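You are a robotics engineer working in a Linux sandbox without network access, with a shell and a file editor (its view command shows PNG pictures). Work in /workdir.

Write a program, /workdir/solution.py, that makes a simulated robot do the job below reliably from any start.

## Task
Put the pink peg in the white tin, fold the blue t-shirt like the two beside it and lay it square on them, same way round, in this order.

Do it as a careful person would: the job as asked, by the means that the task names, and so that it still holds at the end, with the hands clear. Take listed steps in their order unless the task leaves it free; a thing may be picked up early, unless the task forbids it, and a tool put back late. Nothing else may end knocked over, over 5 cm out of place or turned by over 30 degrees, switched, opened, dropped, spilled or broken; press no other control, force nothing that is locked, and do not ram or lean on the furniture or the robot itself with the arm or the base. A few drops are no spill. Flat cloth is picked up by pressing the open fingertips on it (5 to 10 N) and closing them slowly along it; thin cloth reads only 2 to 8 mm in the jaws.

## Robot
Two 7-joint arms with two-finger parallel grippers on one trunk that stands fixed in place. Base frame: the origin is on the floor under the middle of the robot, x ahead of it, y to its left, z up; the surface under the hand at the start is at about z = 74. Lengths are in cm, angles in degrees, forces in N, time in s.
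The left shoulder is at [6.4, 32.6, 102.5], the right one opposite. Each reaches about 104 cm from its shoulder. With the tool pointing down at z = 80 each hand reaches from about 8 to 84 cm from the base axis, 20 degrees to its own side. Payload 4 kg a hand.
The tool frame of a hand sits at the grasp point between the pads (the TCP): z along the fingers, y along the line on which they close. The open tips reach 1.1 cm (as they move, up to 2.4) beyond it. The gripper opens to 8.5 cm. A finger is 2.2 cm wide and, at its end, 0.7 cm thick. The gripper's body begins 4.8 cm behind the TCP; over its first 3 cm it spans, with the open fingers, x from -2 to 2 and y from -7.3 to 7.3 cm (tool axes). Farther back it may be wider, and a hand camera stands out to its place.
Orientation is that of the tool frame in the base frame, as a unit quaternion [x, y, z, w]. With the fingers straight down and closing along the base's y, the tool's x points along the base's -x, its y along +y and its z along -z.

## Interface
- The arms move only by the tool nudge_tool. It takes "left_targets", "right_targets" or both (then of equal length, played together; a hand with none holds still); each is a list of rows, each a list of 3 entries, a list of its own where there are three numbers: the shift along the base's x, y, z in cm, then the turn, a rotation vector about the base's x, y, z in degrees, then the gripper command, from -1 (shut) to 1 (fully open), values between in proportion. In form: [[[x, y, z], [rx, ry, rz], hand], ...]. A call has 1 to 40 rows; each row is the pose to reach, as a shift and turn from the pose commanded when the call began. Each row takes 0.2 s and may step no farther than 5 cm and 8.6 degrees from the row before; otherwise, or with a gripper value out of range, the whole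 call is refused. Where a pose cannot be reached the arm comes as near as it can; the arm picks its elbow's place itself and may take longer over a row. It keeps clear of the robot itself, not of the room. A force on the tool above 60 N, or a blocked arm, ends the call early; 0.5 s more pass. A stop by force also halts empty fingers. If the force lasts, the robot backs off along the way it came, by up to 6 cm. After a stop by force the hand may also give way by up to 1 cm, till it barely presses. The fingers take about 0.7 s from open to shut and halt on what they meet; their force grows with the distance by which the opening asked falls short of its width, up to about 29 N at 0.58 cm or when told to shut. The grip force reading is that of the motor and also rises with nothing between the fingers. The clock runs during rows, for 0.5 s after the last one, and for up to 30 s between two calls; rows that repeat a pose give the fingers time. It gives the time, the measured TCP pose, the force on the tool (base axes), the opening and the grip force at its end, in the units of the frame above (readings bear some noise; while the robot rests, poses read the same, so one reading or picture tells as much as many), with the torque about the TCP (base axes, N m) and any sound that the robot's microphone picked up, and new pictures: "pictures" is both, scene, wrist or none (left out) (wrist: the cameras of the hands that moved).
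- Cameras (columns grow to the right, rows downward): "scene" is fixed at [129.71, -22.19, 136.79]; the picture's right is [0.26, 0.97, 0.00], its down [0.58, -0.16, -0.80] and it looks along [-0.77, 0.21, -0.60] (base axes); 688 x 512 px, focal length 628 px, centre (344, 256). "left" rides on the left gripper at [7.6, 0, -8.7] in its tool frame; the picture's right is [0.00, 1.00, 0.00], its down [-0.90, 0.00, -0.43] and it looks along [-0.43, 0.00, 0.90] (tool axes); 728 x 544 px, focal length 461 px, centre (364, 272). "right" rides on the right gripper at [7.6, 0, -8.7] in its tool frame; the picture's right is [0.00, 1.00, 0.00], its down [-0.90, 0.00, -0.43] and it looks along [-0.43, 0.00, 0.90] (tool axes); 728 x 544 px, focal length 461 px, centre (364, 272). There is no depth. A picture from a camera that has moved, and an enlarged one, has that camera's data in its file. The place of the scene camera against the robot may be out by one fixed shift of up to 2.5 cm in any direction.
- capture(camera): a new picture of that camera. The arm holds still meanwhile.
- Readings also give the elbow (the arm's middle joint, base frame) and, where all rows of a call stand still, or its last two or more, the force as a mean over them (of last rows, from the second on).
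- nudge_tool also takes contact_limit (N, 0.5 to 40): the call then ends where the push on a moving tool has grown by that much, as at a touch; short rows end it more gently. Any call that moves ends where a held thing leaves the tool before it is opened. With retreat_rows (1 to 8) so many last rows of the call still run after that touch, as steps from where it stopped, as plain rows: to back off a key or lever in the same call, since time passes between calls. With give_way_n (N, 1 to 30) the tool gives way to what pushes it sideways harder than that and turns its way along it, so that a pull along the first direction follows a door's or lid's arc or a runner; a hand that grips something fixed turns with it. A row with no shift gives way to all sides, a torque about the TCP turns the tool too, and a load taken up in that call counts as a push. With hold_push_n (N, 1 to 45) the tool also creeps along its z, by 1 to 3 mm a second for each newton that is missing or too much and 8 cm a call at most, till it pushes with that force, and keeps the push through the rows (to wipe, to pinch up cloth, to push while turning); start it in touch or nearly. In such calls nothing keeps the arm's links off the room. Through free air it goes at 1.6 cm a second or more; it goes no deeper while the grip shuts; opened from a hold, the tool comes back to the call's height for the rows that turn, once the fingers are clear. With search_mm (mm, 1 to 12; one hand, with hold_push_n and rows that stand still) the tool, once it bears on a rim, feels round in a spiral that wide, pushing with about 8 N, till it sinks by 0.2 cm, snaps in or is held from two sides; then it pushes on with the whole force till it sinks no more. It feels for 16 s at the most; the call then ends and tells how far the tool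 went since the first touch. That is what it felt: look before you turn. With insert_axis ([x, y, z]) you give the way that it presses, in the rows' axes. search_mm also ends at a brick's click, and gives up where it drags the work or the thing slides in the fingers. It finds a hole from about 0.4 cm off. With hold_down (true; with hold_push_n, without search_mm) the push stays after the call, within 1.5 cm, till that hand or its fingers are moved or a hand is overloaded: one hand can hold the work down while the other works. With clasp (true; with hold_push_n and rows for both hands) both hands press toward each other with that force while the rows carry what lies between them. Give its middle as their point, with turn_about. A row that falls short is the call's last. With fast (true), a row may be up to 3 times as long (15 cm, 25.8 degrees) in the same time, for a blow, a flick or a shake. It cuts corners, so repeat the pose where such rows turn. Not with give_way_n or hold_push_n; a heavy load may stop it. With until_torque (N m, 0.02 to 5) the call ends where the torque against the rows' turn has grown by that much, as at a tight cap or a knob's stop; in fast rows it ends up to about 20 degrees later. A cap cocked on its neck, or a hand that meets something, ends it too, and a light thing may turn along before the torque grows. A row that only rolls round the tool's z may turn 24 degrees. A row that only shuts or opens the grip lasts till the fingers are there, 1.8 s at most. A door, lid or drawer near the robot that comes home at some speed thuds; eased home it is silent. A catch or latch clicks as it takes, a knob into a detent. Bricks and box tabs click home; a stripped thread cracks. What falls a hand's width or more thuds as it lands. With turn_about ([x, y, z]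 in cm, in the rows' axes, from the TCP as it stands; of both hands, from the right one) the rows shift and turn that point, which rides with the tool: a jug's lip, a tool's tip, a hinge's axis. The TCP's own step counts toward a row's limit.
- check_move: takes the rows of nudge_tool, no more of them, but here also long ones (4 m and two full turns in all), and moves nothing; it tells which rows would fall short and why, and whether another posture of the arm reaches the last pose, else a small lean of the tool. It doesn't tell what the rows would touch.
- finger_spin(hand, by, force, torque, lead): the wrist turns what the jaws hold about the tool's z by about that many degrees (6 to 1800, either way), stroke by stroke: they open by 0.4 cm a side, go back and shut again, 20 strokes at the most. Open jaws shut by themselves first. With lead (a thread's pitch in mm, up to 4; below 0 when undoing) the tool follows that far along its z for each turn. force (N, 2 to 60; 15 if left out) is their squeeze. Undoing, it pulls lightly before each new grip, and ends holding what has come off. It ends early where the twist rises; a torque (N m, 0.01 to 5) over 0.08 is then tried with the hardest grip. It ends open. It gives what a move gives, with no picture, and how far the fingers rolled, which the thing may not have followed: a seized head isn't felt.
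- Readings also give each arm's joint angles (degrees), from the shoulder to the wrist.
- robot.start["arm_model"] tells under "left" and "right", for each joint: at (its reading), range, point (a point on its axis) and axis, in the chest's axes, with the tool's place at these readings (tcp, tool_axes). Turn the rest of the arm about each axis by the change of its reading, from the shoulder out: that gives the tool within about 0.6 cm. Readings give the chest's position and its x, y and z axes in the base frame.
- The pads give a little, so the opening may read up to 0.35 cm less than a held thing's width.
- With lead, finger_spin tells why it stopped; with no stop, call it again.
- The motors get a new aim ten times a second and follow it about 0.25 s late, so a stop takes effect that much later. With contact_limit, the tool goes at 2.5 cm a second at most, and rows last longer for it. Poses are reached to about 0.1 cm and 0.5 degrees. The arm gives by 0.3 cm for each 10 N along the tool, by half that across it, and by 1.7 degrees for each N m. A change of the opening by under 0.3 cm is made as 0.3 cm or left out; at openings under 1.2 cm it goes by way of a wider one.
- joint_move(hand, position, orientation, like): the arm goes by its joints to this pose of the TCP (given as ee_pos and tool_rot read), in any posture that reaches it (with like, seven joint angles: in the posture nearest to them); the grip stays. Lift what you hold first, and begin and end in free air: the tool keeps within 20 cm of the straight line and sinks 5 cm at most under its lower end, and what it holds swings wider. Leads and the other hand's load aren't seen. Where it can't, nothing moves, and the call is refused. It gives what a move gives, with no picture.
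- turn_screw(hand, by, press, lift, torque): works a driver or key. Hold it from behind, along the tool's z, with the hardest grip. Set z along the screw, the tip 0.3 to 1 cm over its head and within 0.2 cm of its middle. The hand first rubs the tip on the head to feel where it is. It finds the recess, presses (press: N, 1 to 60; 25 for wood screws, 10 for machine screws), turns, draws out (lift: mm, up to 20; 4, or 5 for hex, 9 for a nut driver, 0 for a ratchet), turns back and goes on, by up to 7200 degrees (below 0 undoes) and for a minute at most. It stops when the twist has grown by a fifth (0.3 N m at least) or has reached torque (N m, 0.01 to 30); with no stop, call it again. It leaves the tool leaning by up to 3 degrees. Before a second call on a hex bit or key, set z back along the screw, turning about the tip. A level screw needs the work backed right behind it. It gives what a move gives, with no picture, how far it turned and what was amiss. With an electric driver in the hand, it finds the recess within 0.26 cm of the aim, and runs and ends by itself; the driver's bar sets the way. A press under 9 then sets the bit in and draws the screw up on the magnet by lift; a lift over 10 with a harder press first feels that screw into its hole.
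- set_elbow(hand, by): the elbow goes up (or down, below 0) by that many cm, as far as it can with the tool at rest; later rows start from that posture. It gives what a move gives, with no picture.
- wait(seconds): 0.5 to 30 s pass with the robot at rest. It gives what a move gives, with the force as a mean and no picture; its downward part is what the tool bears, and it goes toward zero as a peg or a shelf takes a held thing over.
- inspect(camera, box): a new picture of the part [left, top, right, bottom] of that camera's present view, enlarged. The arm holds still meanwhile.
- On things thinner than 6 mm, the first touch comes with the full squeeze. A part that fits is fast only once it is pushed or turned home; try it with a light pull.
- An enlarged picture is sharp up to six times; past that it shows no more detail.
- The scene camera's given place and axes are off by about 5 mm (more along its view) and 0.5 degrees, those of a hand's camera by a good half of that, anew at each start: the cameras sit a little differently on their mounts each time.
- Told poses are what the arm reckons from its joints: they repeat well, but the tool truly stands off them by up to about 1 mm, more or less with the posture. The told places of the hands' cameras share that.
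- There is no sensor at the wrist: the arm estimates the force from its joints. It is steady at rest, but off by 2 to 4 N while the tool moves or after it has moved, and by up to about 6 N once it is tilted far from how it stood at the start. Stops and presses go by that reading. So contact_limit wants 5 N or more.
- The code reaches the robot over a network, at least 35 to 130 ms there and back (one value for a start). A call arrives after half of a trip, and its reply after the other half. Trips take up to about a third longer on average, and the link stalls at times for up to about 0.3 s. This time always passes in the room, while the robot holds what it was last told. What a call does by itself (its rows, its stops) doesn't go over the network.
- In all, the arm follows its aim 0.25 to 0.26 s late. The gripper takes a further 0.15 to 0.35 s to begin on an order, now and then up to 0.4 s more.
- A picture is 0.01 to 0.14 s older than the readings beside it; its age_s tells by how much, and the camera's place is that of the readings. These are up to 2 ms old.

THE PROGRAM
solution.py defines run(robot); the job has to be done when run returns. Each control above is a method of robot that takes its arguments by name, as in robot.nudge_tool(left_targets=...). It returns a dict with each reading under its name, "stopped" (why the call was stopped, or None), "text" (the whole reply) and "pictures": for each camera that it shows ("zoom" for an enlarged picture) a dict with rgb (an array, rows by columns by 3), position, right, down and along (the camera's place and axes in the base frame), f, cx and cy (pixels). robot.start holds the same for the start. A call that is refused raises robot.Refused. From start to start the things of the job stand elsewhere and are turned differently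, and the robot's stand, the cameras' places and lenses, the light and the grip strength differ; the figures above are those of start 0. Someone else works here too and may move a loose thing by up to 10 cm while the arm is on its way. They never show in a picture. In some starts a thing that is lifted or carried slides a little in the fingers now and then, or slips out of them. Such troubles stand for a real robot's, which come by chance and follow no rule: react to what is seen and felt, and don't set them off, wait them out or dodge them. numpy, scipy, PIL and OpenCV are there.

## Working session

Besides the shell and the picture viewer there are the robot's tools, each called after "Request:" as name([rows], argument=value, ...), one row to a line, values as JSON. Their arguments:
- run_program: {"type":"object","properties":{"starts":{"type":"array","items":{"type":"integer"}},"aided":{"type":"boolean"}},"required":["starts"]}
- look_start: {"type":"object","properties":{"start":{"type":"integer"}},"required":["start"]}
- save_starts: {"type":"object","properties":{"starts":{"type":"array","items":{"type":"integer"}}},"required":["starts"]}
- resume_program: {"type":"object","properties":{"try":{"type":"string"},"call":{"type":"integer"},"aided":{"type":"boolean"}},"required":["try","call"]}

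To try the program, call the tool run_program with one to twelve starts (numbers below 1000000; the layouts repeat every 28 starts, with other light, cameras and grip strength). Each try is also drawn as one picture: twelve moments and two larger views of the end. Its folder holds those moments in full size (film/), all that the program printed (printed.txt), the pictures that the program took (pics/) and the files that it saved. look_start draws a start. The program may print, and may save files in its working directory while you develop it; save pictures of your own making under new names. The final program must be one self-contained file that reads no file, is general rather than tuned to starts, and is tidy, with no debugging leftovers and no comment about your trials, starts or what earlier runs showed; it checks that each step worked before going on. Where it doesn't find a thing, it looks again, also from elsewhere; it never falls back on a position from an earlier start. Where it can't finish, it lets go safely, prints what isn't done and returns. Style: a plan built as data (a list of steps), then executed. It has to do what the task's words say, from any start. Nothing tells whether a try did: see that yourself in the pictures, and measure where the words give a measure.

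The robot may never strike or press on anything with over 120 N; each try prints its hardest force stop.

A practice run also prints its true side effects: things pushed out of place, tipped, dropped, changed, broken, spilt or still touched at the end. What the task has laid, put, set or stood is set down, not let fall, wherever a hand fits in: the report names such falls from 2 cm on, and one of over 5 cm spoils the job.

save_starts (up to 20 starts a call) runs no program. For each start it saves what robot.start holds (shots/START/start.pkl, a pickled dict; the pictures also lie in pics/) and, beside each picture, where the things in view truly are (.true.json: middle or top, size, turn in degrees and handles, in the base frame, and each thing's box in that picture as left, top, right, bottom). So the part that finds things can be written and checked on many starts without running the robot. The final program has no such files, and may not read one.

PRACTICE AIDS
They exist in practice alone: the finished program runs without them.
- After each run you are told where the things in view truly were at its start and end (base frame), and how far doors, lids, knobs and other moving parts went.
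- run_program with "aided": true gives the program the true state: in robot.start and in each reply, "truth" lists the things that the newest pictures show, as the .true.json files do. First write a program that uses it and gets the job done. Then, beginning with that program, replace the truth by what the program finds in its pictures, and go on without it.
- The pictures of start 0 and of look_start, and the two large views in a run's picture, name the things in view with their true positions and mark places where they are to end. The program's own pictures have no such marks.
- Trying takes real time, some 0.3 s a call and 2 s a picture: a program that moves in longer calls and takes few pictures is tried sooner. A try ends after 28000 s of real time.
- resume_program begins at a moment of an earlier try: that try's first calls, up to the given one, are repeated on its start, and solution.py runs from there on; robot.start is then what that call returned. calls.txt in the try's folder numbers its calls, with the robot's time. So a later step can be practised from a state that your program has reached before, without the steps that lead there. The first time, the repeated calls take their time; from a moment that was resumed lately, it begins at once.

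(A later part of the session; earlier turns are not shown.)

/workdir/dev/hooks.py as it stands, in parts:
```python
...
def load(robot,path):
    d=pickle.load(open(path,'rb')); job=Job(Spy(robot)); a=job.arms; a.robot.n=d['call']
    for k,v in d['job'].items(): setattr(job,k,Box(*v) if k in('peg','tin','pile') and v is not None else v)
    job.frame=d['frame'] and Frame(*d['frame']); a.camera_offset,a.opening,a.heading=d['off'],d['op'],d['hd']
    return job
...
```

```bash
cd /workdir && cat src/p3_cloth.py
```

```text
# ---------------------------------------------------------------- the t-shirt

K = dict(c=1.8, d=1.2, DU=30.6, dv=8.7, dl=8.3, vt=31.0, hem1=-3.7, sl1=1.5, hs1=1.3, arc1=11.0,
         end2=-2.4, hem2=-0.3, hs2=1.9, hh2=1.3, arc2=0.8,
         w3=4.0, in3=1.6, side3=1.6, end3=1.3, h3=2.8, arc3=0.8, tilt3=10, rdir3=-100, rtilt3=25,
         in4=1.55, t4=-11.7, e4=-0.3, v4=0.1, h4=1.3, open4=4.5, span4=0.3, hp=1.2)

Grip = namedtuple('Grip', 'xy heading lean opening', defaults=(UPRIGHT, 3.5))

SHIRT_LENGTH = 43.3
FOLDED_WIDTH = 18.1
DRAWN_IN = 1.5
LAY_HEADING = 100.0
TOLERANCE = 2.5


def pinch(job, grips, least=0.12, thickness=0.3):
    """Presses the open fingertips on the cloth, closes them along it and returns where they hold it.

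    A hand that has missed before takes a wider bite, farther from the edge.
    """
    arms, points, poses = job.arms, {}, {}
    for hand, grip in grips.items():
        deeper = 0.5 * job.misses.count(hand)
        points[hand] = grip.xy + deeper * unit(heading_of(centroid(job.shirt) - grip.xy))
        poses[hand] = reach(hand, above(points[hand], thickness), grip.heading, grip.lean,
                            min(grip.opening + 2 * deeper, OPEN), level=True)

    def raised(height):
        lifted = {}
        for hand, pose in poses.items():
            slant = 1.1 * np.radians(pose.lean)
            lifted[hand] = pose._replace(tip=pose.tip + np.r_[slant, height + np.linalg.norm(slant)])
        return lifted

    arms.approach(raised(9))
    if not all(still_there(arms.picture(hand), 'blue', job.shirt, 0.4, points[hand]) for hand in HANDS):
        raise Setback('the t-shirt is not where it was seen')
    arms.move([raised(3), raised(0.3)])
    arms.move([{hand: arms.pose(hand) for hand in HANDS}], rest=2, hold_push_n=7)
    arms.grip(HANDS, 0, hold_push_n=7)
    empty = [hand for hand in HANDS if arms.width(hand) < least]
    if empty:
        job.misses += empty
        raise Setback('a pinch took too little cloth')
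    return points


def carry(job, waypoints, **options):
    job.arms.move(waypoints, **options)
    if not all(job.arms.holds(hand) for hand in HANDS):
        raise Setback('the t-shirt slipped out of the fingers')


def release(job, opening, stroke):
    """Opens both hands, strokes the pinched edge out flat, and lifts them clear."""
    arms = job.arms
    arms.grip(HANDS, opening)
    arms.move([{hand: arms.shifted(hand, stroke + (0, 0, height)) for hand in HANDS} for height in (0, 2.5)], step=1.5)
    arms.rise(HANDS, 7)


def shows_print(job):
    (x0, y0), (x1, y1) = job.shirt.min(axis=0), job.shirt.max(axis=0)
    inside = [(x, y) for x in np.arange(x0, x1) for y in np.arange(y0, y1)
              if cv2.pointPolygonTest(job.shirt.astype(np.float32), (x, y), True) > 1.5]
    return job.view.shows('white', np.array(inside), 1.0).sum() > 15


def long_edges(job):
    """The lines of the shirt's near and far edge in the job's frame."""
    u, v = job.frame.uv(job.shirt)
    body, middle = (u > u.min() + 6) & (u < u.max() - 5), (v.min() + v.max()) / 2
    return [fit_line(u[body & side], v[body & side]) for side in (v < middle, v > middle)]


def frame_on_fold(job):
    """Sets the frame along the first fold, and returns the hem corner and sleeve tip across from it."""
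    job.frame = job.frame.along(long_edges(job)[0])
    u, v = job.frame.uv(job.shirt)
    return [sharp_corner(job.shirt, job.shirt[np.argmax(v + slant * u)]) for slant in (-1.0, 0.15)]


def frame_on_middle(job):
    """Sets the frame along the middle of the folded shirt, and returns its width at both ends."""
    near, far = long_edges(job)
    u, _ = job.frame.uv(job.shirt)
    job.frame = job.frame.along((near + far) / 2)
    return np.polyval(far - near, [u.min() + 6, u.max() - 6])


def spread_and_fold_first_side(job):
    """Hangs the shirt out by one side, lays it face down toward the robot and folds that side in."""
    arms, job.frame = job.arms, None
    job.locate_pile()
    job.locate_shirt()
    side = free_side(job.shirt)
    if side is None:
        raise Setback('no side of the t-shirt lies free')
    hem, sleeve = side
    corner, cuff = inside_hem(hem), inside_cuff(sleeve)
    heading = heading_of(cuff - SHOULDER['left'][:2]) - 10
    ducking = np.clip(2.2 * (corner[0] - 40), 0, 28) * (hem.after < 45)
    pinch(job, {'left': Grip(cuff, heading, 10 * unit(heading)),
                'right': Grip(corner, hem.after, ducking * unit(hem.after + 15))})

    pile_side = outline_of(job.pile)[:, 1].max()
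    middle = np.array([max(51.0, job.table_edge + 15.5), max(8.0, pile_side + 10.5 + SHIRT_LENGTH / 2)])
    frame = Frame(middle - SHIRT_LENGTH / 2 * unit(LAY_HEADING), LAY_HEADING)
    forward = unit(LAY_HEADING - 90)
    span, lead, far, near = K['DU'], K['dv'], K['vt'], -13.0
    hanging_heading = {'left': 25.0, 'right': 45.0}
    final_heading = {'left': wrap(heading + LAY_HEADING + 61 - sleeve.after), 'right': LAY_HEADING}

    def hands(hem_v, hem_height, sleeve_v, sleeve_height, lean=0.0, turned=0.0, slack=0.0):
        tips = {'right': above(frame.xy(1.3 + slack, hem_v), hem_height),
                'left': above(frame.xy(1.3 + span - slack, sleeve_v), sleeve_height)}
        return {hand: reach(hand, tips[hand], blend(hanging_heading[hand], final_heading[hand], turned), lean * forward)
                for hand in HANDS}

    def hanging(v, height, lean, slack=0.0):
        return hands(v, height, v, height + lead, lean, slack=slack)

    halfway = (cuff + frame.xy(1.3 + span, far - 4)) / 2
    swung = unit((heading_of(cuff - corner) + LAY_HEADING) / 2)
    carry(job, [{'left': arms.shifted('left', (-1, 2, 10)), 'right': arms.shifted('right', (0, 0, 6))}])
    carry(job, [{'left': reach('left', above(halfway, 28), 0, 30 * unit(0)),
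                 'right': reach('right', above(halfway - 30 * swung, 22), 15, max(ducking, 15) * unit(15))},
                hanging(far - 3, 42.5, 42, 0.3), hanging(far, 42, 45, 0.3)], rest=3)
    carry(job, [hanging(far, 37.5, 45, 0.3), hanging(far - 9, 30, 40, 0.2), hanging(near + 4, 5, 8),
                hands(near, 1.5, near - K['dl'], 3)], step=3.5)
    carry(job, [hands(blend(near, K['hem1'], share), 1.2 + 3.8 * rise,
                      blend(near - K['dl'], K['sl1'], share), K['hs1'] + K['arc1'] * rise, turned=share)
                for share, rise in arc(6)], step=3.5)
    release(job, 3.0, np.r_[4.5 * forward, 0])
    job.frame = frame


def inside_hem(hem):
    return hem.point + 1.3 * (unit(hem.before) + unit(hem.after))


def inside_cuff(sleeve):
    return sleeve.point + 1.8 * unit(sleeve.after) + 1.2 * unit(sleeve.before)


def first_side_folded(job):
    """Whether the shirt lies face down, with a straight fold and the other side spread out."""
    if job.frame is None:
        return False
    job.locate_shirt(job.frame.xy(SHIRT_LENGTH / 2, -7))
    hem, sleeve = (job.frame.uv(corner.point) for corner in frame_on_fold(job))
    u, v = job.frame.uv(job.shirt)
    collar = v[u > u.max() - 1.2]
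    log('M1 hem', hem.round(1), 'tip', sleeve.round(1), 'top', round(u.max(), 1), 'collar',
        round(collar.min(), 1), round(collar.max(), 1), 'line', round(job.frame.heading, 1), 'vmin', round(v.min(), 1))
    return (not shows_print(job) and abs(np.ptp(u) - SHIRT_LENGTH) < 4 and v.min() > -3
            and abs(hem[1] - 25) < 4 and abs(sleeve[1] - 34.5) < 5)


def fold_second_side(job):
    hem, sleeve = frame_on_fold(job)
    frame = job.frame
    if frame.uv(hem.point)[1] < FOLDED_WIDTH + 2 or frame.uv(sleeve.point)[1] < FOLDED_WIDTH + 10:
        raise Setback('the second side of the t-shirt does not lie flat')
    headings = {'left': frame.heading - 175, 'right': frame.heading}
    held = pinch(job, {'left': Grip(inside_cuff(sleeve), headings['left']),
                       'right': Grip(inside_hem(hem), headings['right'])})
    start = {hand: frame.uv(held[hand]) for hand in HANDS}
    spread = {'left': np.array([frame.uv(job.shirt)[0].max() - 11.2, start['right'][1] + 8.75]), 'right': start['right']}
    landing = {'left': K['hs2'], 'right': K['hh2']}
    short = {'left': -K['end2'], 'right': -K['hem2']}

    def pose(hand, share, rise):
        u, v = blend(start[hand], spread[hand], min(1.0, 2.7 * share))
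        radius = spread[hand][1] - 1.5 - FOLDED_WIDTH
        xy = frame.xy(u, blend(v, FOLDED_WIDTH - radius + short[hand], share))
        return reach(hand, above(xy, blend(0.5, landing[hand], share) + K['arc2'] * radius * rise), headings[hand])

    job.arms.rise(HANDS, 1.0)
    carry(job, [{hand: pose(hand, share, rise) for hand in HANDS} for share, rise in arc(7)], step=3.5)
    release(job, 3.0, np.r_[4.5 * unit(frame.heading + 90), 0])


def second_side_folded(job):
    job.locate_shirt(job.frame.xy(SHIRT_LENGTH / 2, 3))
    widths = frame_on_middle(job)
    u, v = job.frame.uv(job.shirt)
    log('M2 width', widths.round(1), 'head', round(job.frame.heading, 1), 'v', round(v.min(), 1), round(v.max(), 1), 'u', round(u.min(), 1), round(u.max(), 1))
    if np.abs(widths - FOLDED_WIDTH).max() < 4.5 and np.abs(v).max() < FOLDED_WIDTH / 2 + 4.5:
        return True
    job.frame = Frame(job.frame.origin, LAY_HEADING)
    return False


def fold_in_half(job):
    """Takes the shoulders and brings the collar end down onto the hem."""
    job.hem_width, width = frame_on_middle(job)
    u, v = job.frame.uv(job.shirt)
    hem = np.median(u[(u < u.min() + 10) & (np.abs(v) < 7)]) + DRAWN_IN
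    frame = job.frame = Frame(job.frame.xy(hem, 0), job.frame.heading)
    u = u - hem
    across = {hand: SIDE[hand] * (width / 2 - K['side3']) for hand in HANDS}
    shoulder = {hand: u[np.abs(v - across[hand]) < 0.5].max() for hand in HANDS}
    if min(shoulder.values()) < SHIRT_LENGTH - 8:
        raise Setback('the shoulders of the t-shirt do not lie flat')
    headings = {'left': frame.heading - 90, 'right': frame.heading + 90}
    leans = {'left': (-K['tilt3'] * unit(frame.heading), UPRIGHT),
             'right': (K['rtilt3'] * unit(frame.heading + K['rdir3']), 14 * unit(frame.heading - 45))}
    held = pinch(job, {hand: Grip(frame.xy(shoulder[hand] - K['in3'], across[hand]), headings[hand], leans[hand][0], K['w3'])
                       for hand in HANDS})

    def pose(hand, share, rise):
        first, aside = frame.uv(held[hand])
        last = u.max() - first + K['end3']
        height = blend(0.5, K['h3'], share) + K['arc3'] * rise * (first - last) / 2
        return reach(hand, above(frame.xy(blend(first, last, share), aside), height),
                     headings[hand], blend(*leans[hand], share))

    job.arms.rise(HANDS, 1.0)
    carry(job, [{hand: pose(hand, share, rise) for hand in HANDS} for share, rise in arc(9)], step=3.5)
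    release(job, 3.0, np.r_[-3.5 * unit(frame.heading), 1.0])


def folded_in_half(job):
    job.locate_shirt(job.frame.xy(SHIRT_LENGTH / 4, -6))
    widths = frame_on_middle(job)
    u, v = job.frame.uv(job.shirt)
    log('M3 width', widths.round(1), 'head', round(job.frame.heading, 1), 'v', round(v.min(), 1), round(v.max(), 1), 'u', round(u.min(), 1), round(u.max(), 1))
    job.hem_to_fold = u.max()
    return np.ptp(u) < SHIRT_LENGTH / 2 + 7 and shows_print(job)


def lay_on_pile(job):
    """Takes all layers at the two open corners, lets the fold hang, and lays it down fold first."""
    arms = job.arms
    width = frame_on_middle(job)[0]
    frame = Frame(job.frame.xy(job.frame.uv(job.shirt)[0].max() - job.hem_to_fold, 0), job.frame.heading)
    u, v = frame.uv(job.shirt)
    if np.ptp(u) > SHIRT_LENGTH / 2 + 7 or np.abs(v).max() > FOLDED_WIDTH / 2 + 4.5:
        raise Setback('the folded t-shirt does not lie flat on the table')
    job.locate_pile(job.pile.centre - (3, 0))
    headings = {'left': frame.heading - 135, 'right': frame.heading - 45}

    ends = {hand: u[np.abs(SIDE[hand] * v - (width / 2 - 2)) < 0.5].min() for hand in HANDS}
    inner = max(0.3, 2 * u.max() - SHIRT_LENGTH + 2.4, *ends.values())
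    spread = np.clip(width - job.hem_width, 0, 2)
    depth = K['in4'] + (inner + np.mean(list(ends.values())) + spread) / 2
    log('M4 ends', np.round(list(ends.values()), 1), 'inner', round(inner, 1), 'spread', round(spread, 1))
    insets = {hand: np.clip(depth - ends[hand], K['in4'], 2.6) for hand in HANDS}
    grips = {hand: Grip(frame.xy(depth, SIDE[hand] * (width / 2 - insets[hand])), headings[hand],
                        tilt * unit(headings[hand]), 3.25 * insets[hand]) for hand, tilt in zip(HANDS, (10, 16))}
    log('M4 bites', *[round(g.opening, 1) for g in grips.values()])
    points = pinch(job, grips, least=0.5, thickness=0.6)
    held = np.array([frame.uv(points[hand]) for hand in HANDS])
    hang = u.max() - held[:, 0].mean()
    log('M4 held', held.round(1).tolist())

    source = Frame(frame.xy(u.max(), 0), frame.heading - 180)
    pile = Frame(job.pile.centre, job.pile.heading)
    target = Frame(pile.xy(K['t4'], K['v4']), pile.heading)

    def hands(place, ahead, height):
        leans = {'left': 15 * unit(place.heading - 90), 'right': 16 * unit(place.heading + 110)}
        return {hand: reach(hand, above(place.xy(ahead, SIDE[hand] * K['span4'] - aside), height),
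                            min(headings[hand] + place.heading - source.heading, 143), leans[hand])
                for hand, aside in zip(HANDS, held[:, 1])}

    def laying(place, base, end):
        return [hands(place, 0, base + hang - 0.5), hands(place, 6, base + hang - 4),
                hands(place, (end + 3) / 2, base + hang / 2), hands(place, end - 3, base + 4.3)]

    lifting = laying(source, 0, hang)[::-1]
    carry(job, lifting[:2], step=3, rest=1)
    uncovered = np.array([frame.xy(a, b) for a in np.arange(1.0, 6.1) for b in np.arange(-7.0, 7.1)])
    share = arms.picture('left').shows('blue', uncovered).mean()
    log('M4 behind', round(share, 2))
    if share > 0.2:
        job.misses += HANDS
        raise Setback('a corner of the hem stayed on the table')
    halfway = Frame((source.origin + target.origin) / 2, (source.heading + target.heading) / 2)
    carry(job, lifting[2:] + [hands(source, 0, 25), hands(halfway, 0, 30), hands(target, 0, 29)], step=3, rest=2)
    if not still_there(arms.picture('left'), 'red', outline_of(job.pile), PILE_HEIGHT - 0.4, job.pile.centre):
        raise Setback('the pile is not where it was seen')
    end = hang - np.ptp(u) / 2 + K['e4'] - K['t4']
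    carry(job, laying(target, PILE_HEIGHT, end) + [hands(target, end, PILE_HEIGHT + K['h4'])], step=2.5)
    release(job, K['open4'], np.array([0, 0, 0.5]))
    pat(job, [pile.xy(a, b) for a in (-8, -4, 0, 4, 7.5) for b in (-4.3, 4.3)])


def over_pile(job, xy, height, opening=4.0):
    return {'right': reach('right', above(xy, PILE_HEIGHT + height), job.pile.heading, opening=opening, level=True)}


def pat(job, points):
    """Presses the shirt flat on the pile with the fingertips, one point after the other."""
    job.arms.travel(over_pile(job, points[0], 10))
    job.arms.move([over_pile(job, xy, K['hp'] + lift) for xy in points for lift in (4.3, 1, 0, 0, 4.3)], step=3)
    job.arms.rise(['right'], 5)


def overhang(job):
    """How far the shirt reaches beyond the pile at its fold, its collar, its left and its right."""
    outlines = job.look_at(job.pile.centre).patches('blue', PILE_HEIGHT + 1.0, join=5)
    if not outlines or distance(centroid(outlines[0]), job.pile.centre) > 10:
        return None
    u, v = Frame(job.pile.centre, job.pile.heading).uv(outlines[0])
    return np.array([-u.min(), u.max(), -v.min(), v.max()]) - np.repeat([job.pile.length, job.pile.width], 2) / 2


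def lies_on_pile(job):
    job.overhang = overhang(job)
    if job.overhang is None:
        job.locate_shirt(job.frame.xy(SHIRT_LENGTH / 4, -6))
    else: log('M5 edges', job.overhang.round(1), 'pile', np.round(job.pile[1:], 1))
    return job.overhang is not None


def square_up(job):
    """Slides the shirt to the middle of the pile if it lies off to one side."""
    off = (job.overhang[1::2] - job.overhang[::2]) / 2
    if np.abs(off).max() < K.get('off', 1.5):
        return
    pile = Frame(job.pile.centre, job.pile.heading)
    job.arms.travel(over_pile(job, pile.xy(*off), 10, OPEN))
    job.arms.move([over_pile(job, xy, height, OPEN) for xy, height in
                   ((pile.xy(*off), K.get('hs', 0.0)), (pile.origin, K.get('hs', 0.0)), (pile.origin, 10))], step=1.0)
    job.overhang = None


def lies_square(job):
    if job.overhang is None and not lies_on_pile(job):
        raise Setback('the t-shirt is not on the pile')
    return np.abs(job.overhang).max() < TOLERANCE + 0.5
```

```bash
cd /workdir && cat dev/res.sh dev/sm.py dev/st.py dev/ov.py dev/v.py; ls runs | tail -14; ls runs/021_start39
```

```text
#!/bin/sh
# res.sh state.pkl first_step last_step "dict(...)"
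cd /workdir; sh dev/build.sh; cat >> solution.py <<F
def run(robot):
    K.update($4); log('VAR',$4); job=load(robot,'/workdir/runs/$1')
    for step in PLAN[$2:$3+1]:
        if not carry_out(job,step._replace(tries=${5:-1})): break
F
import sys,glob,re,pickle,os,numpy as np
# compact summary of a run's logs
for R in sorted(glob.glob(f'/workdir/runs/{sys.argv[1]}_start*'),key=lambda r:int(r.split('start')[1])):
    if sys.argv[2:] and R.split('start')[1] not in sys.argv[2:]: continue
    L=open(R+'/log.txt').read().split('\n'); print('#',R.split('start')[1],L[0][4:].replace("'","").replace(': ','=')); st=''; pw=(9,9); out=''
    for l in L:
        if l.startswith('=='):
            st=l[3:5]
            if st[0]=='c' and out: print('  ',out); out=''
        w=[float(x) for x in re.findall(r' w=([\d.]+)',l)]
        if len(w)==2:
            if max(w)<1.5 and min(pw)>1.5 and st[0]=='c': out+=f'{st} {w} '
            pw=w
        if 'truth' in l and 'top_z' in l: out+='z'+re.search(r"top_z': ([\d.]+)",l).group(1)+' '
        if l.startswith('M'): out+=re.sub(r' +',' ',l[3:])+' '
        if 'SETBACK' in l or 'FAILED' in l: print('   !!',st,l[:150])
        if 'STOP' in l or 'SHORT' in l: print('   !',l.split()[0],st,l[max(l.find('STOP'),l.find('SHORT')):].replace('out of reach, approached as far as the arm can','')[:120])
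    print('  ',out)
    if os.path.exists(R+'/truth.pkl'):
        T=pickle.load(open(R+'/truth.pkl','rb')); b=T['blue t-shirt']; r=T['folded red t-shirt']
        a=np.radians(r['yaw']+90); A=np.array([[np.cos(a),np.sin(a)],[np.sin(a),-np.cos(a)]]); f=lambda p:(A@(np.array(p[:2])-r['centre'][:2])).round(1).tolist()
        print('   TRUE','centre',f(b['centre']),'neck',f(b['neck']),'corners',[f(c) for c in b['corners']],'zc',b['centre'][2])
import sys,glob,pickle; sys.path.insert(0,'/workdir/dev')
from lib0 import *
# st.py run [stages 1234] [starts] : zoomed ortho of the check picture after each cloth step
run=sys.argv[1]; stages=(sys.argv[2] if len(sys.argv)>2 else '1234'); only=sys.argv[3:]
rows=[]; res=float(__import__('os').environ.get('RES',.13))
for R in sorted(glob.glob(f'/workdir/runs/{run}_start*'),key=lambda r:int(r.split('start')[1])):
    if only and R.split('start')[1] not in only: continue
    row=[]; ok=False
    for st in stages:
        fs=sorted(glob.glob(R+f'/*_k{st}_*.pkl')); fs=fs[:1] if st=='4' else fs[-1:]
        hx,hy={'1':(20,25),'2':(13,25),'3':(13,15),'4':(16,14)}[st]
        if len(stages)>1: hx=20 if '1' in stages else 16
        if not fs: row.append(np.zeros((int(2*hx/res),int(2*hy/res),3),np.uint8)); continue
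        P=pickle.load(open(fs[0],'rb')); z={'1':74.4,'2':74.6,'3':75,'4':79}[st]; ok=True
        o=ortho(P,z).astype(int); m=(o[...,2]>o[...,0]*1.5+5)&(o[...,2]>o[...,1]*1.2)
        m=cv2.morphologyEx(m.astype(np.uint8),cv2.MORPH_OPEN,np.ones((7,7)))
        r,c=np.nonzero(m); cx,cy=(round(30+(r.min()+r.max())/16),round(-50+(c.min()+c.max())/16)) if len(r) else (60,0)
        kw=dict(x=(cx-hx,cx+hx),y=(cy-hy,cy+hy),res=res)
        im=ortho(P,z,**kw); im=np.clip(im*(190/np.percentile(im,90)),0,255).astype(np.uint8)[::-1,::-1].copy()
        cv2.putText(im,R.split('start')[-1],(5,20),0,.6,(0,0,0),2); row.append(im[:int(2*hx/res),:int(2*hy/res)])
    if ok: rows.append(np.hstack(row))
n=min(len(rows),max(1,1650//rows[0].shape[1]))
while len(rows)%n: rows.append(np.zeros_like(rows[0]))
cv2.imwrite('/workdir/view/a.png',np.vstack([np.hstack(rows[i:i+n]) for i in range(0,len(rows),n)])[...,::-1])
import sys,glob,re,pickle; sys.path.insert(0,'/workdir/dev'); sys.path.insert(0,'/workdir')
from lib0 import *
import solution as S
ims=[]; res=.055
for R in sorted(glob.glob(f'/workdir/runs/{sys.argv[1]}_start*'),key=lambda r:int(r.split('start')[1])):
    if sys.argv[2:] and R.split('start')[1] not in sys.argv[2:]: continue
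    try: k2=pickle.load(open(R+'/state_k2.pkl','rb')); k3=pickle.load(open(R+'/state_k3.pkl','rb'))
    except Exception: continue
    f=sorted(glob.glob(R+'/[01]*_k3_*.pkl'))[-1]; P=pickle.load(open(f,'rb')); h=f[:-4].split('_')[-1]
    P['position']=np.array(P['position'])+k3['off'].get(h,np.zeros(2))@np.array([P['right'],P['down']])
    fr=S.Frame(*k3['frame']); us=np.arange(-5,10,res); vs=np.arange(13,-13,-res)
    X=fr.origin+us[:,None,None]*fr.axes[0]+vs[None,:,None]*fr.axes[1]
    uv=project(P,np.concatenate([X,np.full(X.shape[:2]+(1,),74.8)],-1)).astype(np.float32)
    im=cv2.remap(P['rgb'],uv[...,0],uv[...,1],cv2.INTER_CUBIC); im=np.clip(im*(190/np.percentile(im,90)),0,255).astype(np.uint8)
    px=lambda p:np.c_[(13-fr.uv(p)[1])/res,(fr.uv(p)[0]+5)/res].astype(np.int32)
    cv2.polylines(im,[px(k2['job']['shirt'])],True,(255,255,0),1)
    L=open(R+'/log.txt').read(); m=re.findall(r'M4 held (.*)',L)
    if m:
        for (u,v),s in zip(eval(m[0]),(1,-1)):
            w=float((re.findall(r'M4 bites (.*)',L) or ['5 5'])[0].split()[s<0]); c=np.array([u,v]); a=np.array([1,s])/2**.5; b=np.array([1,-s])/2**.5
            for k in(1,-1): cv2.polylines(im,[px(np.array([fr.xy(*(c+a*k*(w/2+i)+b*j)) for i,j in((0,-1.1),(0,1.1),(.7,1.1),(.7,-1.1))]))],True,(255,0,0),1)
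    cv2.putText(im,R.split('start')[-1],(5,20),0,.6,(0,0,0),2); ims.append(im)
while len(ims)%3: ims.append(ims[0]*0)
cv2.imwrite('/workdir/view/a.png',np.vstack([np.hstack(ims[i:i+3]) for i in range(0,len(ims),3)])[...,::-1])
import sys,pickle,numpy as np,cv2
sys.path.insert(0,'/workdir/dev')
from lib0 import *
# usage: v.py out cols scale files...   (prefix o: for ortho)
out,cols,sc=sys.argv[1],int(sys.argv[2]),float(sys.argv[3])
ims=[]
for f in sys.argv[4:]:
    o=f.startswith('o:'); f=f[2:] if o else f
    if f.endswith('.pkl'): P=pickle.load(open(f,'rb'))
    else:
        P={'rgb':cv2.imread(f)[...,::-1].copy()}
        if o: P.update({k:np.array(v) for k,v in json.load(open(f[:-3]+'json')).items()})
    im=grid(ortho(P)) if o else P['rgb'].copy()
    cv2.putText(im,f.split('/')[-1][:-4],(5,im.shape[0]-8),0,.7,(255,255,255),2)
    ims.append(cv2.resize(im,None,fx=sc,fy=sc,interpolation=cv2.INTER_AREA if sc<1 else cv2.INTER_CUBIC))
H=max(i.shape[0] for i in ims);W=max(i.shape[1] for i in ims)
ims=[np.pad(i,((0,H-i.shape[0]),(0,W-i.shape[1]),(0,0))) for i in ims]
while len(ims)%cols: ims.append(np.zeros_like(ims[0]))
cv2.imwrite('/workdir/view/'+out+'.png',np.vstack([np.hstack(ims[i:i+cols]) for i in range(0,len(ims),cols)])[...,::-1])
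019_start11
020_start11
021_start34
021_start39
021_start41
021_start45
021_start56
021_start57
021_start60
021_start61
021_start63
021_start65
021_start71
021_start72
004_p0_right.pkl
006_p0_right.pkl
008_p0_left.pkl
010_p1_right.pkl
012_p1_left.pkl
014_p1_left.pkl
017_p1_left.pkl
028_q1_right.pkl
030_p2_right.pkl
032_p2_right.pkl
035_p2_right.pkl
041_p2_right.pkl
043_p2_right.pkl
049_q2_right.pkl
051_c1_right.pkl
053_c1_left.pkl
057_c1_left.pkl
058_c1_right.pkl
070_k1_left.pkl
074_c2_left.pkl
075_c2_right.pkl
085_k2_left.pkl
089_c3_left.pkl
090_c3_right.pkl
100_k3_left.pkl
102_c4_right.pkl
106_c4_left.pkl
107_c4_right.pkl
112_c4_left.pkl
114_c4_left.pkl
125_k4_right.pkl
calls.txt
film
film.png
log.txt
pics
printed.txt
solution.py
state_k1.pkl
state_k2.pkl
state_k3.pkl
state_k4.pkl
state_k5.pkl
state_q0.pkl
state_q1.pkl
state_q2.pkl
truth.pkl
```

```bash
cd /workdir && python dev/sm.py 021 | cut -c1-220 | head -120; RES=.08 python dev/ov.py 021
```

```text
# 34 {}
   c1 [0.28, 0.2] z76.8 hem [-1.5 25. ] tip [30.3 34.6] top 42.3 collar 1.6 15.5 line 103.1 vmin -0.3 
   c2 [0.24, 0.24] z77.4 width [17.7 18.2] head 102.7 v -9.2 9.3 u -2.5 42.3 
   c3 [0.36, 0.32] z78.8 width [18. 18.6] head 102.3 v -9.5 9.4 u -0.4 20.5 
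   ends [-0.3 -0.3] inner 0.3 spread 0.3 bites 6.7 6.4 c4 [0.64, 0.71] held [[1.7, 7.0], [1.7, -7.1]] behind 0.0 z81.2 edges [-0.1 0.9 0.9 1.3] pile [-2.5 21.3 17.4] 
   
   TRUE centre [-0.5, -0.1] neck [9.5, -1.3] corners [[-11.0, -7.8], [-8.7, 9.7], [10.3, 8.2], [8.1, -10.0]] zc 79.3
# 39 {}
   c1 [0.36, 0.36] z76.7 hem [-1.7 23.9] tip [29.9 34.1] top 42.3 collar 1.6 14.9 line 102.4 vmin -0.3 
   c2 [0.29, 0.22] z77.1 width [18.2 18.5] head 101.3 v -9.4 9.8 u -2.5 42.1 
   c3 [0.61, 0.32] z77.9 width [18.9 19.2] head 103.9 v -9.6 10.1 u -1.3 20.7 
   ends [-0.7 0.4] inner 0.6 spread 0.7 bites 8.5 5.6 c4 [0.72, 0.79] held [[2.1, 6.8], [2.1, -7.7]] behind 0.0 z81.3 edges [-0.3 0.2 0.1 1.8] pile [ 3.2 21.5 17.7] 
   
   TRUE centre [-0.7, 0.5] neck [9.6, 0.8] corners [[-9.3, -9.0], [-9.6, 10.5], [9.6, 8.8], [9.4, -8.9]] zc 79.3
# 41 {}
   c1 [0.41, 0.67] z76.6 hem [-2.4 23.9] tip [29.8 34.2] top 41.8 collar 1.5 15.2 line 102.9 vmin -0.4 
   c2 [0.37, 0.22] z77.2 width [17.9 18.7] head 101.7 v -9.5 9.4 u -2.7 41.4 
   c3 [0.3, 0.37] z77.7 width [18. 18.9] head 103.5 v -9.5 9.8 u -1.6 20.4 
   ends [-0.9 -0.2] inner 0.3 spread 0.0 bites 7.5 5.3 c4 [0.93, 0.85] held [[1.4, 6.7], [1.4, -7.4]] behind 0.0 z81.3 edges [-0.3 0.1 1.3 -0. ] pile [ 1.3 21.5 17.6] 
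   
   TRUE centre [-0.7, -0.8] neck [9.4, -0.1] corners [[-9.0, -10.7], [-10.7, 8.0], [9.1, 8.7], [9.4, -9.3]] zc 79.3
# 45 {}
   c1 [0.35, 0.38] z76.6 hem [-2.2 23.4] tip [28.9 34.5] top 41.9 collar 2.1 15.4 line 102.9 vmin -0.4 
   c2 [0.35, 0.29] z76.7 width [17.9 18.8] head 100.8 v -9.5 9.6 u -2.1 41.6 
   c3 [0.38, 0.45] z77.8 width [18.1 18.7] head 101.8 v -9.6 9.8 u -1.2 19.8 
   ends [-0.8 -0.3] inner 0.3 spread 0.1 bites 7.5 5.8 c4 [0.7, 0.83] held [[1.5, 6.7], [1.5, -7.3]] behind 0.0 z81.0 edges [-0.8 0.2 0.5 1.3] pile [ 1.5 21.7 17.9] 
   
   TRUE centre [-0.3, 0.2] neck [9.7, 1.1] corners [[-9.1, -9.5], [-9.3, 9.9], [10.0, 8.3], [9.7, -8.7]] zc 79.3
# 56 {tilt3=7}
   c1 [0.36, 0.36] z76.7 hem [-2.6 23.5] tip [29.3 33.9] top 41.7 collar 1.3 14.8 line 103.3 vmin -0.2 
   c2 [0.23, 0.33] z76.7 width [17.9 18.6] head 101.8 v -9.3 9.5 u -3.1 41.5 
   c3 [0.44, 0.36] z77.4 width [17.6 18.2] head 103.5 v -9.5 9.4 u -3.2 19.6 
   ends [-1.6 -2.7] inner 0.3 spread 0.0 bites 7.4 8.5 c4 [0.88, 0.72] held [[0.6, 6.5], [0.6, -6.2]] behind 0.0 z81.8 edges [-0. 0.9 1.3 -0.2] pile [-1. 21.4 17.6] 
   
   TRUE centre [-0.6, -0.7] neck [10.1, -0.2] corners [[-10.6, 8.2], [10.3, 8.5], [9.8, -9.1], [-9.8, -10.2]] zc 79.4
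# 57 {tilt3=7}
   c1 [0.49, 0.27] z76.3 hem [-1.3 25.2] tip [31.8 35.1] top 42.6 collar 2.7 15.6 line 102.7 vmin -0.3 
   c2 [0.23, 0.3] z76.5 width [18.1 17.6] head 102.0 v -9.1 9.1 u -1.8 42.7 
   c3 [0.42, 0.42] z78.6 width [17.3 18.1] head 101.6 v -9.1 9.2 u -1.5 20.2 
   ends [-0.6 -0.2] inner 0.3 spread 0.0 bites 6.8 5.6 c4 [0.84, 0.72] held [[1.5, 6.6], [1.5, -6.9]] behind 0.0 z81.5 edges [-0.2 0.2 0.4 0.3] pile [ 0.8 21.3 17.6] 
   
   TRUE centre [-1.0, -0.3] neck [9.5, -0.4] corners [[-9.6, -9.2], [-10.0, 9.0], [9.5, 7.9], [9.2, -8.5]] zc 79.4
# 60 {rdir3=-107}
   c1 [0.36, 0.2] z76.6 hem [-0. 25.4] tip [32.2 33.8] top 42.9 collar 1.4 14.6 line 101.4 vmin -0.2 
   c2 [0.4, 0.23] z76.7 width [18.3 17.4] head 101.4 v -9.1 9.1 u -1.6 42.8 
   c3 [0.6, 0.33] z78.0 width [17.8 18.4] head 99.8 v -9.4 9.3 u -1.1 20.5 
   ends [-0.4 -1. ] inner 0.3 spread 0.0 bites 5.6 7.7 c4 [0.68, 0.6] held [[1.4, 7.2], [1.4, -6.5]] behind 0.0 z81.4 edges [-0.3 0.4 0.8 0.9] pile [ 2.1 21.6 17.8] 
   
   TRUE centre [-1.0, -0.3] neck [8.5, -0.2] corners [[-10.0, -9.4], [-9.4, 9.5], [11.0, 7.7], [8.1, -9.7]] zc 79.3
# 61 {rdir3=-107}
   c1 [0.37, 0.24] z76.6 hem [-1.5 24.6] tip [30.9 34. ] top 42.1 collar 1.3 14.9 line 101.9 vmin -0.2 
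   c2 [0.37, 0.27] z76.8 width [18.5 18.3] head 101.5 v -9.4 9.4 u -2.3 41.8 
   c3 [0.27, 0.37] z77.9 width [18.1 18.8] head 101.9 v -9.7 9.7 u -2.5 20.0 
   ends [-0.5 -1.8] inner 0.3 spread 0.0 bites 5.3 8.5 c4 [0.68, 0.71] held [[1.1, 7.4], [1.1, -6.5]] behind 0.0 z81.1 edges [0.2 0.5 0.4 1.7] pile [ 2.6 21.7 17.9] 
   
   TRUE centre [-1.2, -0.1] neck [9.3, -0.3] corners [[-10.9, -8.9], [-9.2, 10.4], [10.5, 7.0], [8.1, -9.4]] zc 79.3
# 63 {h3=2.2}
   !! p1 SETBACK Setback('the fingers did not close on the peg')
   c1 [0.36, 0.36] z76.6 hem [-2.2 24.2] tip [29.9 35. ] top 42.1 collar 1.9 15.9 line 103.2 vmin -0.3 
   c2 [0.36, 0.24] z77.3 width [18.5 18.9] head 102.0 v -9.6 9.6 u -2.4 41.9 
   c3 [0.68, 0.41] z77.6 width [17.9 19.2] head 102.8 v -9.8 10.0 u -1.4 20.4 
   ends [-1. 0.2] inner 0.3 spread 0.0 bites 8.1 5.0 c4 [0.95, 0.83] held [[1.5, 6.5], [1.5, -7.4]] behind 0.0 z81.3 edges [-0.3 0.1 2.2 -0.1] pile [ 2.1 21.6 17.7] 
   
   TRUE centre [-0.6, -0.9] neck [9.1, 0.2] corners [[-10.1, 8.2], [9.3, 7.7], [9.7, -9.4], [-8.1, -11.2]] zc 79.3
# 65 {h3=2.2, arc3=0.7}
   ! 24 p1 STOP stopped in row 4 (left hand): the force on the tool changed by as much as was asked; the commanded pose now lies on
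   c1 [0.32, 0.32] z76.7 hem [-1. 25.7] tip [31.7 35. ] top 42.8 collar 2.0 15.7 line 101.9 vmin -0.4 
   c2 [0.21, 0.32] z77.3 width [17.8 18.3] head 101.8 v -9.4 9.2 u -2.1 42.6 
   c3 [0.48, 0.44] z77.9 width [17.6 18.3] head 101.8 v -9.3 9.6 u -0.9 20.7 
   ends [-0.2 -0.1] inner 0.5 spread 0.0 bites 6.3 5.9 c4 [0.71, 0.76] held [[1.7, 6.8], [1.7, -7.0]] behind 0.0 z81.2 edges [-0.6 0.3 1. -0.3] pile [ 4. 21.9 18. ] 
   
   TRUE centre [-0.7, -1.0] neck [9.6, -1.3] corners [[-9.8, -10.0], [-9.4, 8.5], [9.2, 8.1], [9.6, -9.6]] zc 79.3
# 71 {arc3=0.9}
   c1 [0.48, 0.48] z76.3 hem [-1.5 23.8] tip [30.2 34.4] top 42.2 collar 1.8 15.1 line 101.9 vmin -0.4 
   c2 [0.24, 0.24] z76.9 width [18. 18.6] head 100.7 v -9.6 9.4 u -1.8 42.0 
   c3 [0.24, 0.35] z77.8 width [17.7 19. ] head 102.1 v -9.7 10.0 u -1.7 19.8 
   ends [-0.9 -0.3] inner 0.3 spread 0.0 bites 7.5 5.4 c4 [0.96, 0.67] held [[1.4, 6.5], [1.4, -7.2]] behind 0.0 z81.5 edges [-0.1 0.2 1.4 -0. ] pile [-3.1 21.6 17.6] 
   
   TRUE centre [-0.6, -0.7] neck [9.5, -0.6] corners [[-10.4, 8.4], [9.4, 7.6], [9.5, -9.7], [-9.1, -10.0]] zc 79.4
# 72 {dl=8.7, sl1=2.0, hem1=-3.4}
   ! 24 p1 STOP stopped in row 4 (left hand): the force on the tool changed by as much as was asked; the commanded pose now lies on
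   c1 [0.41, 0.31] z76.6 hem [-4.2 22.6] tip [27.5 35.2] top 41.5 collar 2.7 15.9 line 106.4 vmin -0.3 
   c2 [0.24, 0.29] z76.8 width [17.7 20. ] head 104.3 v -9.7 10.2 u -4.2 40.9 
   c3 [0.31, 0.31] z78.8 width [18. 19.1] head 106.5 v -9.8 10.0 u -1.7 20.1 
   ends [-1.6 -0.5] inner 0.3 spread 0.2 bites 8.5 5.9 c4 [0.72, 0.79] held [[1.3, 6.4], [1.3, -7.2]] behind 0.0 z81.6 edges [-1. 0.2 0.9 1.3] pile [-2.8 21.7 17.7] 
   
   TRUE centre [-0.3, 0.1] neck [9.6, 0.8] corners [[-9.6, 9.5], [10.1, 8.1], [10.5, -8.2], [-8.9, -9.4]] zc 79.3
```

View /workdir/view/a.png

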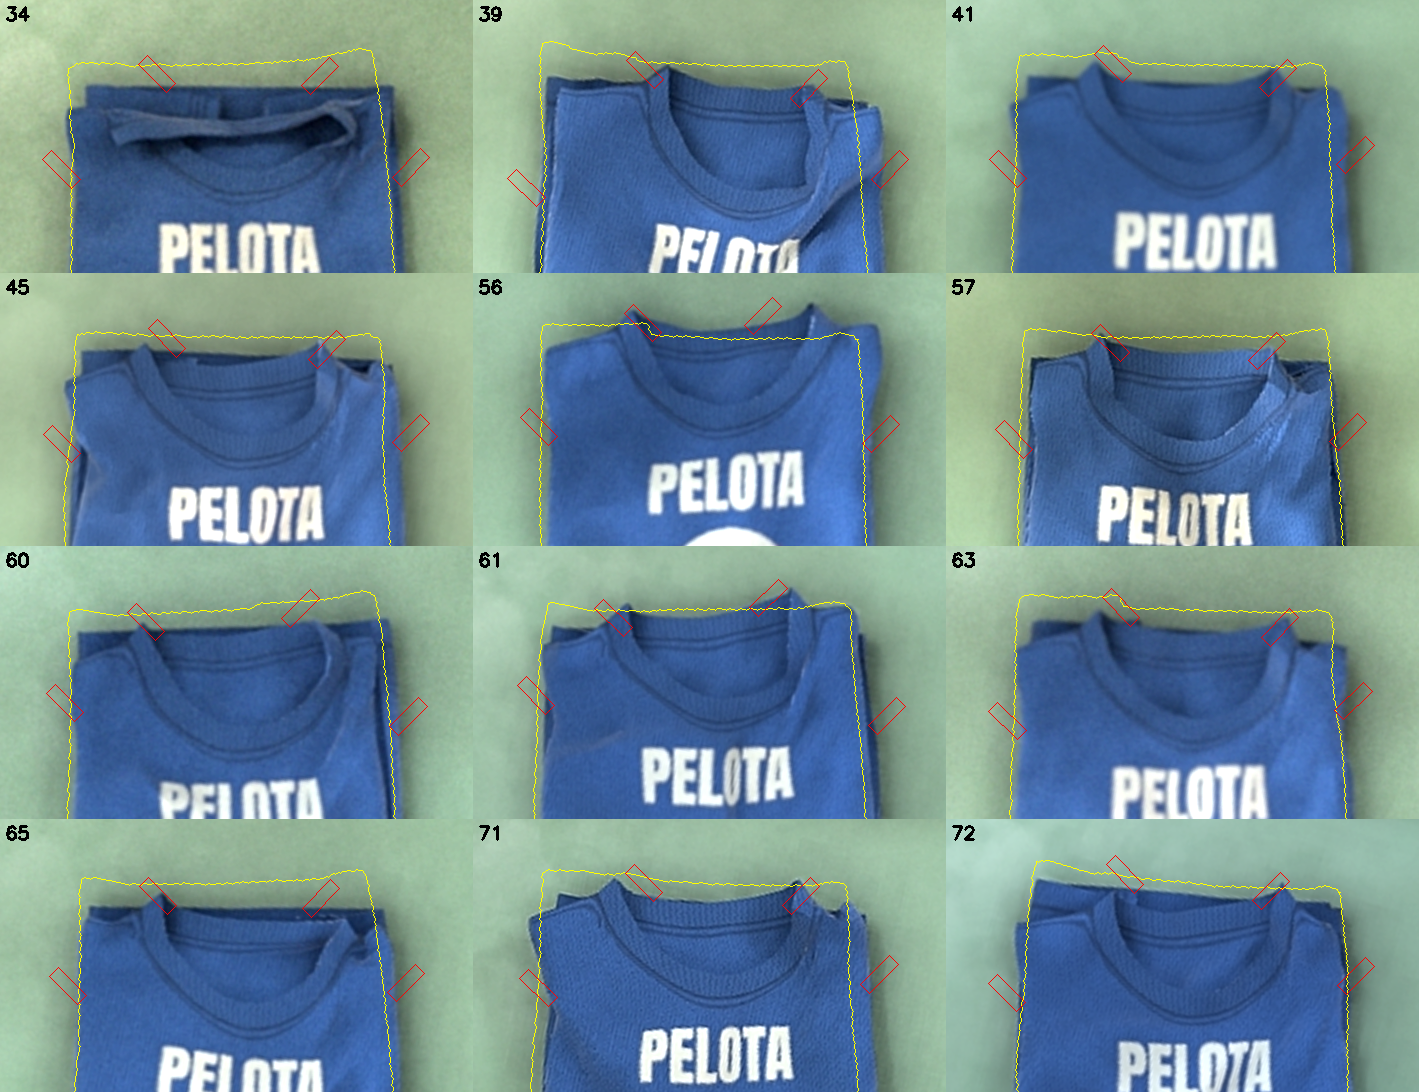

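```bash
cd /workdir && python - <<'E'
import pickle,glob
for R in sorted(glob.glob('runs/021_start*')):
    T=pickle.load(open(R+'/truth.pkl','rb'))
    b=T['blue t-shirt']; print(R[-2:],{k:v for k,v in b.items() if k not in('box','name')})
print({k:{a:b for a,b in v.items() if a!='box'} for k,v in T.items() if 'folded' in k})
E
RES=.08 python dev/st.py 021 4
```

```text
34 {'centre': [54.6, -25.8, 79.3], 'corners': [[44.5, -17.5, 79.1], [45.9, -35.1, 79.7], [65.0, -34.6, 79.2], [63.7, -16.3, 79.0]], 'top_z': 81.2, 'own_corners': [[64.2, -23.3, 79.1], [63.4, -29.0, 78.8], [55.4, -20.6, 80.3], [56.7, -27.7, 78.7]], 'lies_open': 0.26, 'neck': [64.7, -25.1, 80.1]}
39 {'centre': [54.4, -22.7, 79.3], 'corners': [[45.5, -13.5, 78.5], [45.9, -33.0, 79.2], [65.0, -30.7, 80.5], [64.2, -13.0, 79.2]], 'top_z': 81.3, 'own_corners': [[64.0, -16.2, 79.4], [62.3, -21.9, 78.7], [54.5, -17.8, 80.3], [57.2, -24.7, 79.2]], 'lies_open': 0.27, 'neck': [64.7, -22.7, 78.3]}
41 {'centre': [49.0, -30.6, 79.3], 'corners': [[40.3, -21.0, 78.6], [39.3, -39.8, 78.5], [59.1, -39.8, 79.3], [58.8, -21.8, 79.5]], 'top_z': 81.3, 'own_corners': [[58.4, -28.1, 78.7], [57.4, -31.1, 78.9], [50.7, -24.9, 80.1], [52.1, -26.5, 79.5]], 'lies_open': 0.25, 'neck': [59.1, -31.0, 78.5]}
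45 {'centre': [51.1, -24.7, 79.3], 'corners': [[42.1, -15.2, 78.8], [42.3, -34.6, 79.0], [61.5, -32.6, 79.9], [60.9, -15.6, 80.1]], 'top_z': 81.0, 'own_corners': [[59.9, -21.5, 79.1], [59.9, -25.3, 78.8], [51.8, -19.2, 79.7], [54.6, -25.8, 78.8]], 'lies_open': 0.25, 'neck': [61.1, -25.4, 78.7]}
56 {'centre': [53.6, -27.0, 79.4], 'corners': [[43.5, -35.7, 79.3], [64.3, -36.4, 78.6], [64.2, -18.8, 79.2], [44.6, -17.3, 78.7]], 'top_z': 81.8, 'own_corners': [[62.2, -24.0, 79.3], [61.1, -27.9, 78.9], [56.0, -22.7, 81.4], [57.0, -29.8, 79.2]], 'lies_open': 0.26, 'neck': [64.3, -27.7, 78.3]}
57 {'centre': [53.1, -34.9, 79.4], 'corners': [[44.5, -26.0, 78.9], [44.1, -44.2, 79.7], [63.6, -43.1, 78.7], [63.3, -26.7, 79.2]], 'top_z': 81.5, 'own_corners': [[63.0, -33.1, 78.6], [62.0, -36.2, 78.8], [53.9, -29.1, 80.5], [54.7, -31.6, 78.9]], 'lies_open': 0.25, 'neck': [63.6, -34.8, 78.8]}
60 {'centre': [53.7, -27.3, 79.3], 'corners': [[44.4, -18.6, 79.0], [45.6, -37.4, 78.8], [66.0, -34.9, 79.0], [62.5, -17.6, 79.3]], 'top_z': 81.4, 'own_corners': [[61.8, -24.1, 78.7], [64.4, -29.8, 78.9], [50.9, -22.2, 80.3], [54.5, -27.2, 78.6]], 'lies_open': 0.26, 'neck': [63.2, -27.1, 78.7]}
61 {'centre': [55.0, -31.3, 79.3], 'corners': [[45.0, -22.9, 78.6], [47.4, -42.1, 79.2], [66.9, -38.0, 79.4], [64.0, -21.7, 80.2]], 'top_z': 81.1, 'own_corners': [[63.3, -27.6, 79.3], [62.6, -31.6, 78.7], [54.7, -25.6, 80.0], [57.0, -31.0, 78.6]], 'lies_open': 0.26, 'neck': [65.5, -30.8, 78.5]}
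63 {'centre': [49.8, -26.7, 79.3], 'corners': [[40.7, -36.3, 78.8], [60.1, -34.8, 80.1], [59.6, -17.7, 79.2], [41.7, -16.8, 79.4]], 'top_z': 81.3, 'own_corners': [[59.2, -23.2, 78.3], [57.5, -28.4, 79.3], [50.4, -21.2, 80.3], [51.4, -30.3, 79.1]], 'lies_open': 0.26, 'neck': [59.5, -27.3, 78.7]}
65 {'centre': [51.3, -24.2, 79.3], 'corners': [[41.6, -15.8, 79.2], [43.3, -34.2, 78.5], [61.8, -32.5, 78.3], [61.0, -14.9, 80.1]], 'top_z': 81.2, 'own_corners': [[61.0, -22.3, 78.9], [61.5, -26.3, 78.6], [51.5, -18.2, 80.1], [50.8, -21.2, 79.4]], 'lies_open': 0.25, 'neck': [61.6, -23.1, 78.8]}
71 {'centre': [49.3, -17.7, 79.4], 'corners': [[38.9, -26.1, 79.4], [58.7, -26.6, 79.0], [60.1, -9.4, 79.4], [41.5, -7.8, 79.2]], 'top_z': 81.5, 'own_corners': [[58.2, -15.0, 78.8], [57.1, -18.5, 78.8], [51.1, -13.3, 80.5], [53.3, -15.8, 79.6]], 'lies_open': 0.26, 'neck': [59.4, -18.5, 78.3]}
72 {'centre': [55.4, -28.8, 79.3], 'corners': [[45.5, -37.5, 79.9], [65.2, -37.5, 79.3], [66.7, -21.2, 78.4], [47.5, -18.7, 78.8]], 'top_z': 81.6, 'own_corners': [[66.3, -24.6, 78.9], [63.6, -30.5, 78.7], [54.9, -24.4, 80.2], [56.8, -30.9, 79.1]], 'lies_open': 0.25, 'neck': [65.2, -30.2, 79.3]}
{'folded red t-shirt': {'name': 'folded red t-shirt', 'centre': [55.7, -28.7, 77.1], 'size': [18.9, 22.9, 2.1], 'yaw': -94.0, 'tilt': 0, 'foot_top_z': [76.1, 78.2]}, 'folded yellow t-shirt': {'name': 'folded yellow t-shirt', 'centre': [56.7, -28.8, 75.0], 'size': [18.9, 22.9, 2.1], 'yaw': -96.0, 'tilt': 0, 'foot_top_z': [73.8, 76.2]}}
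```

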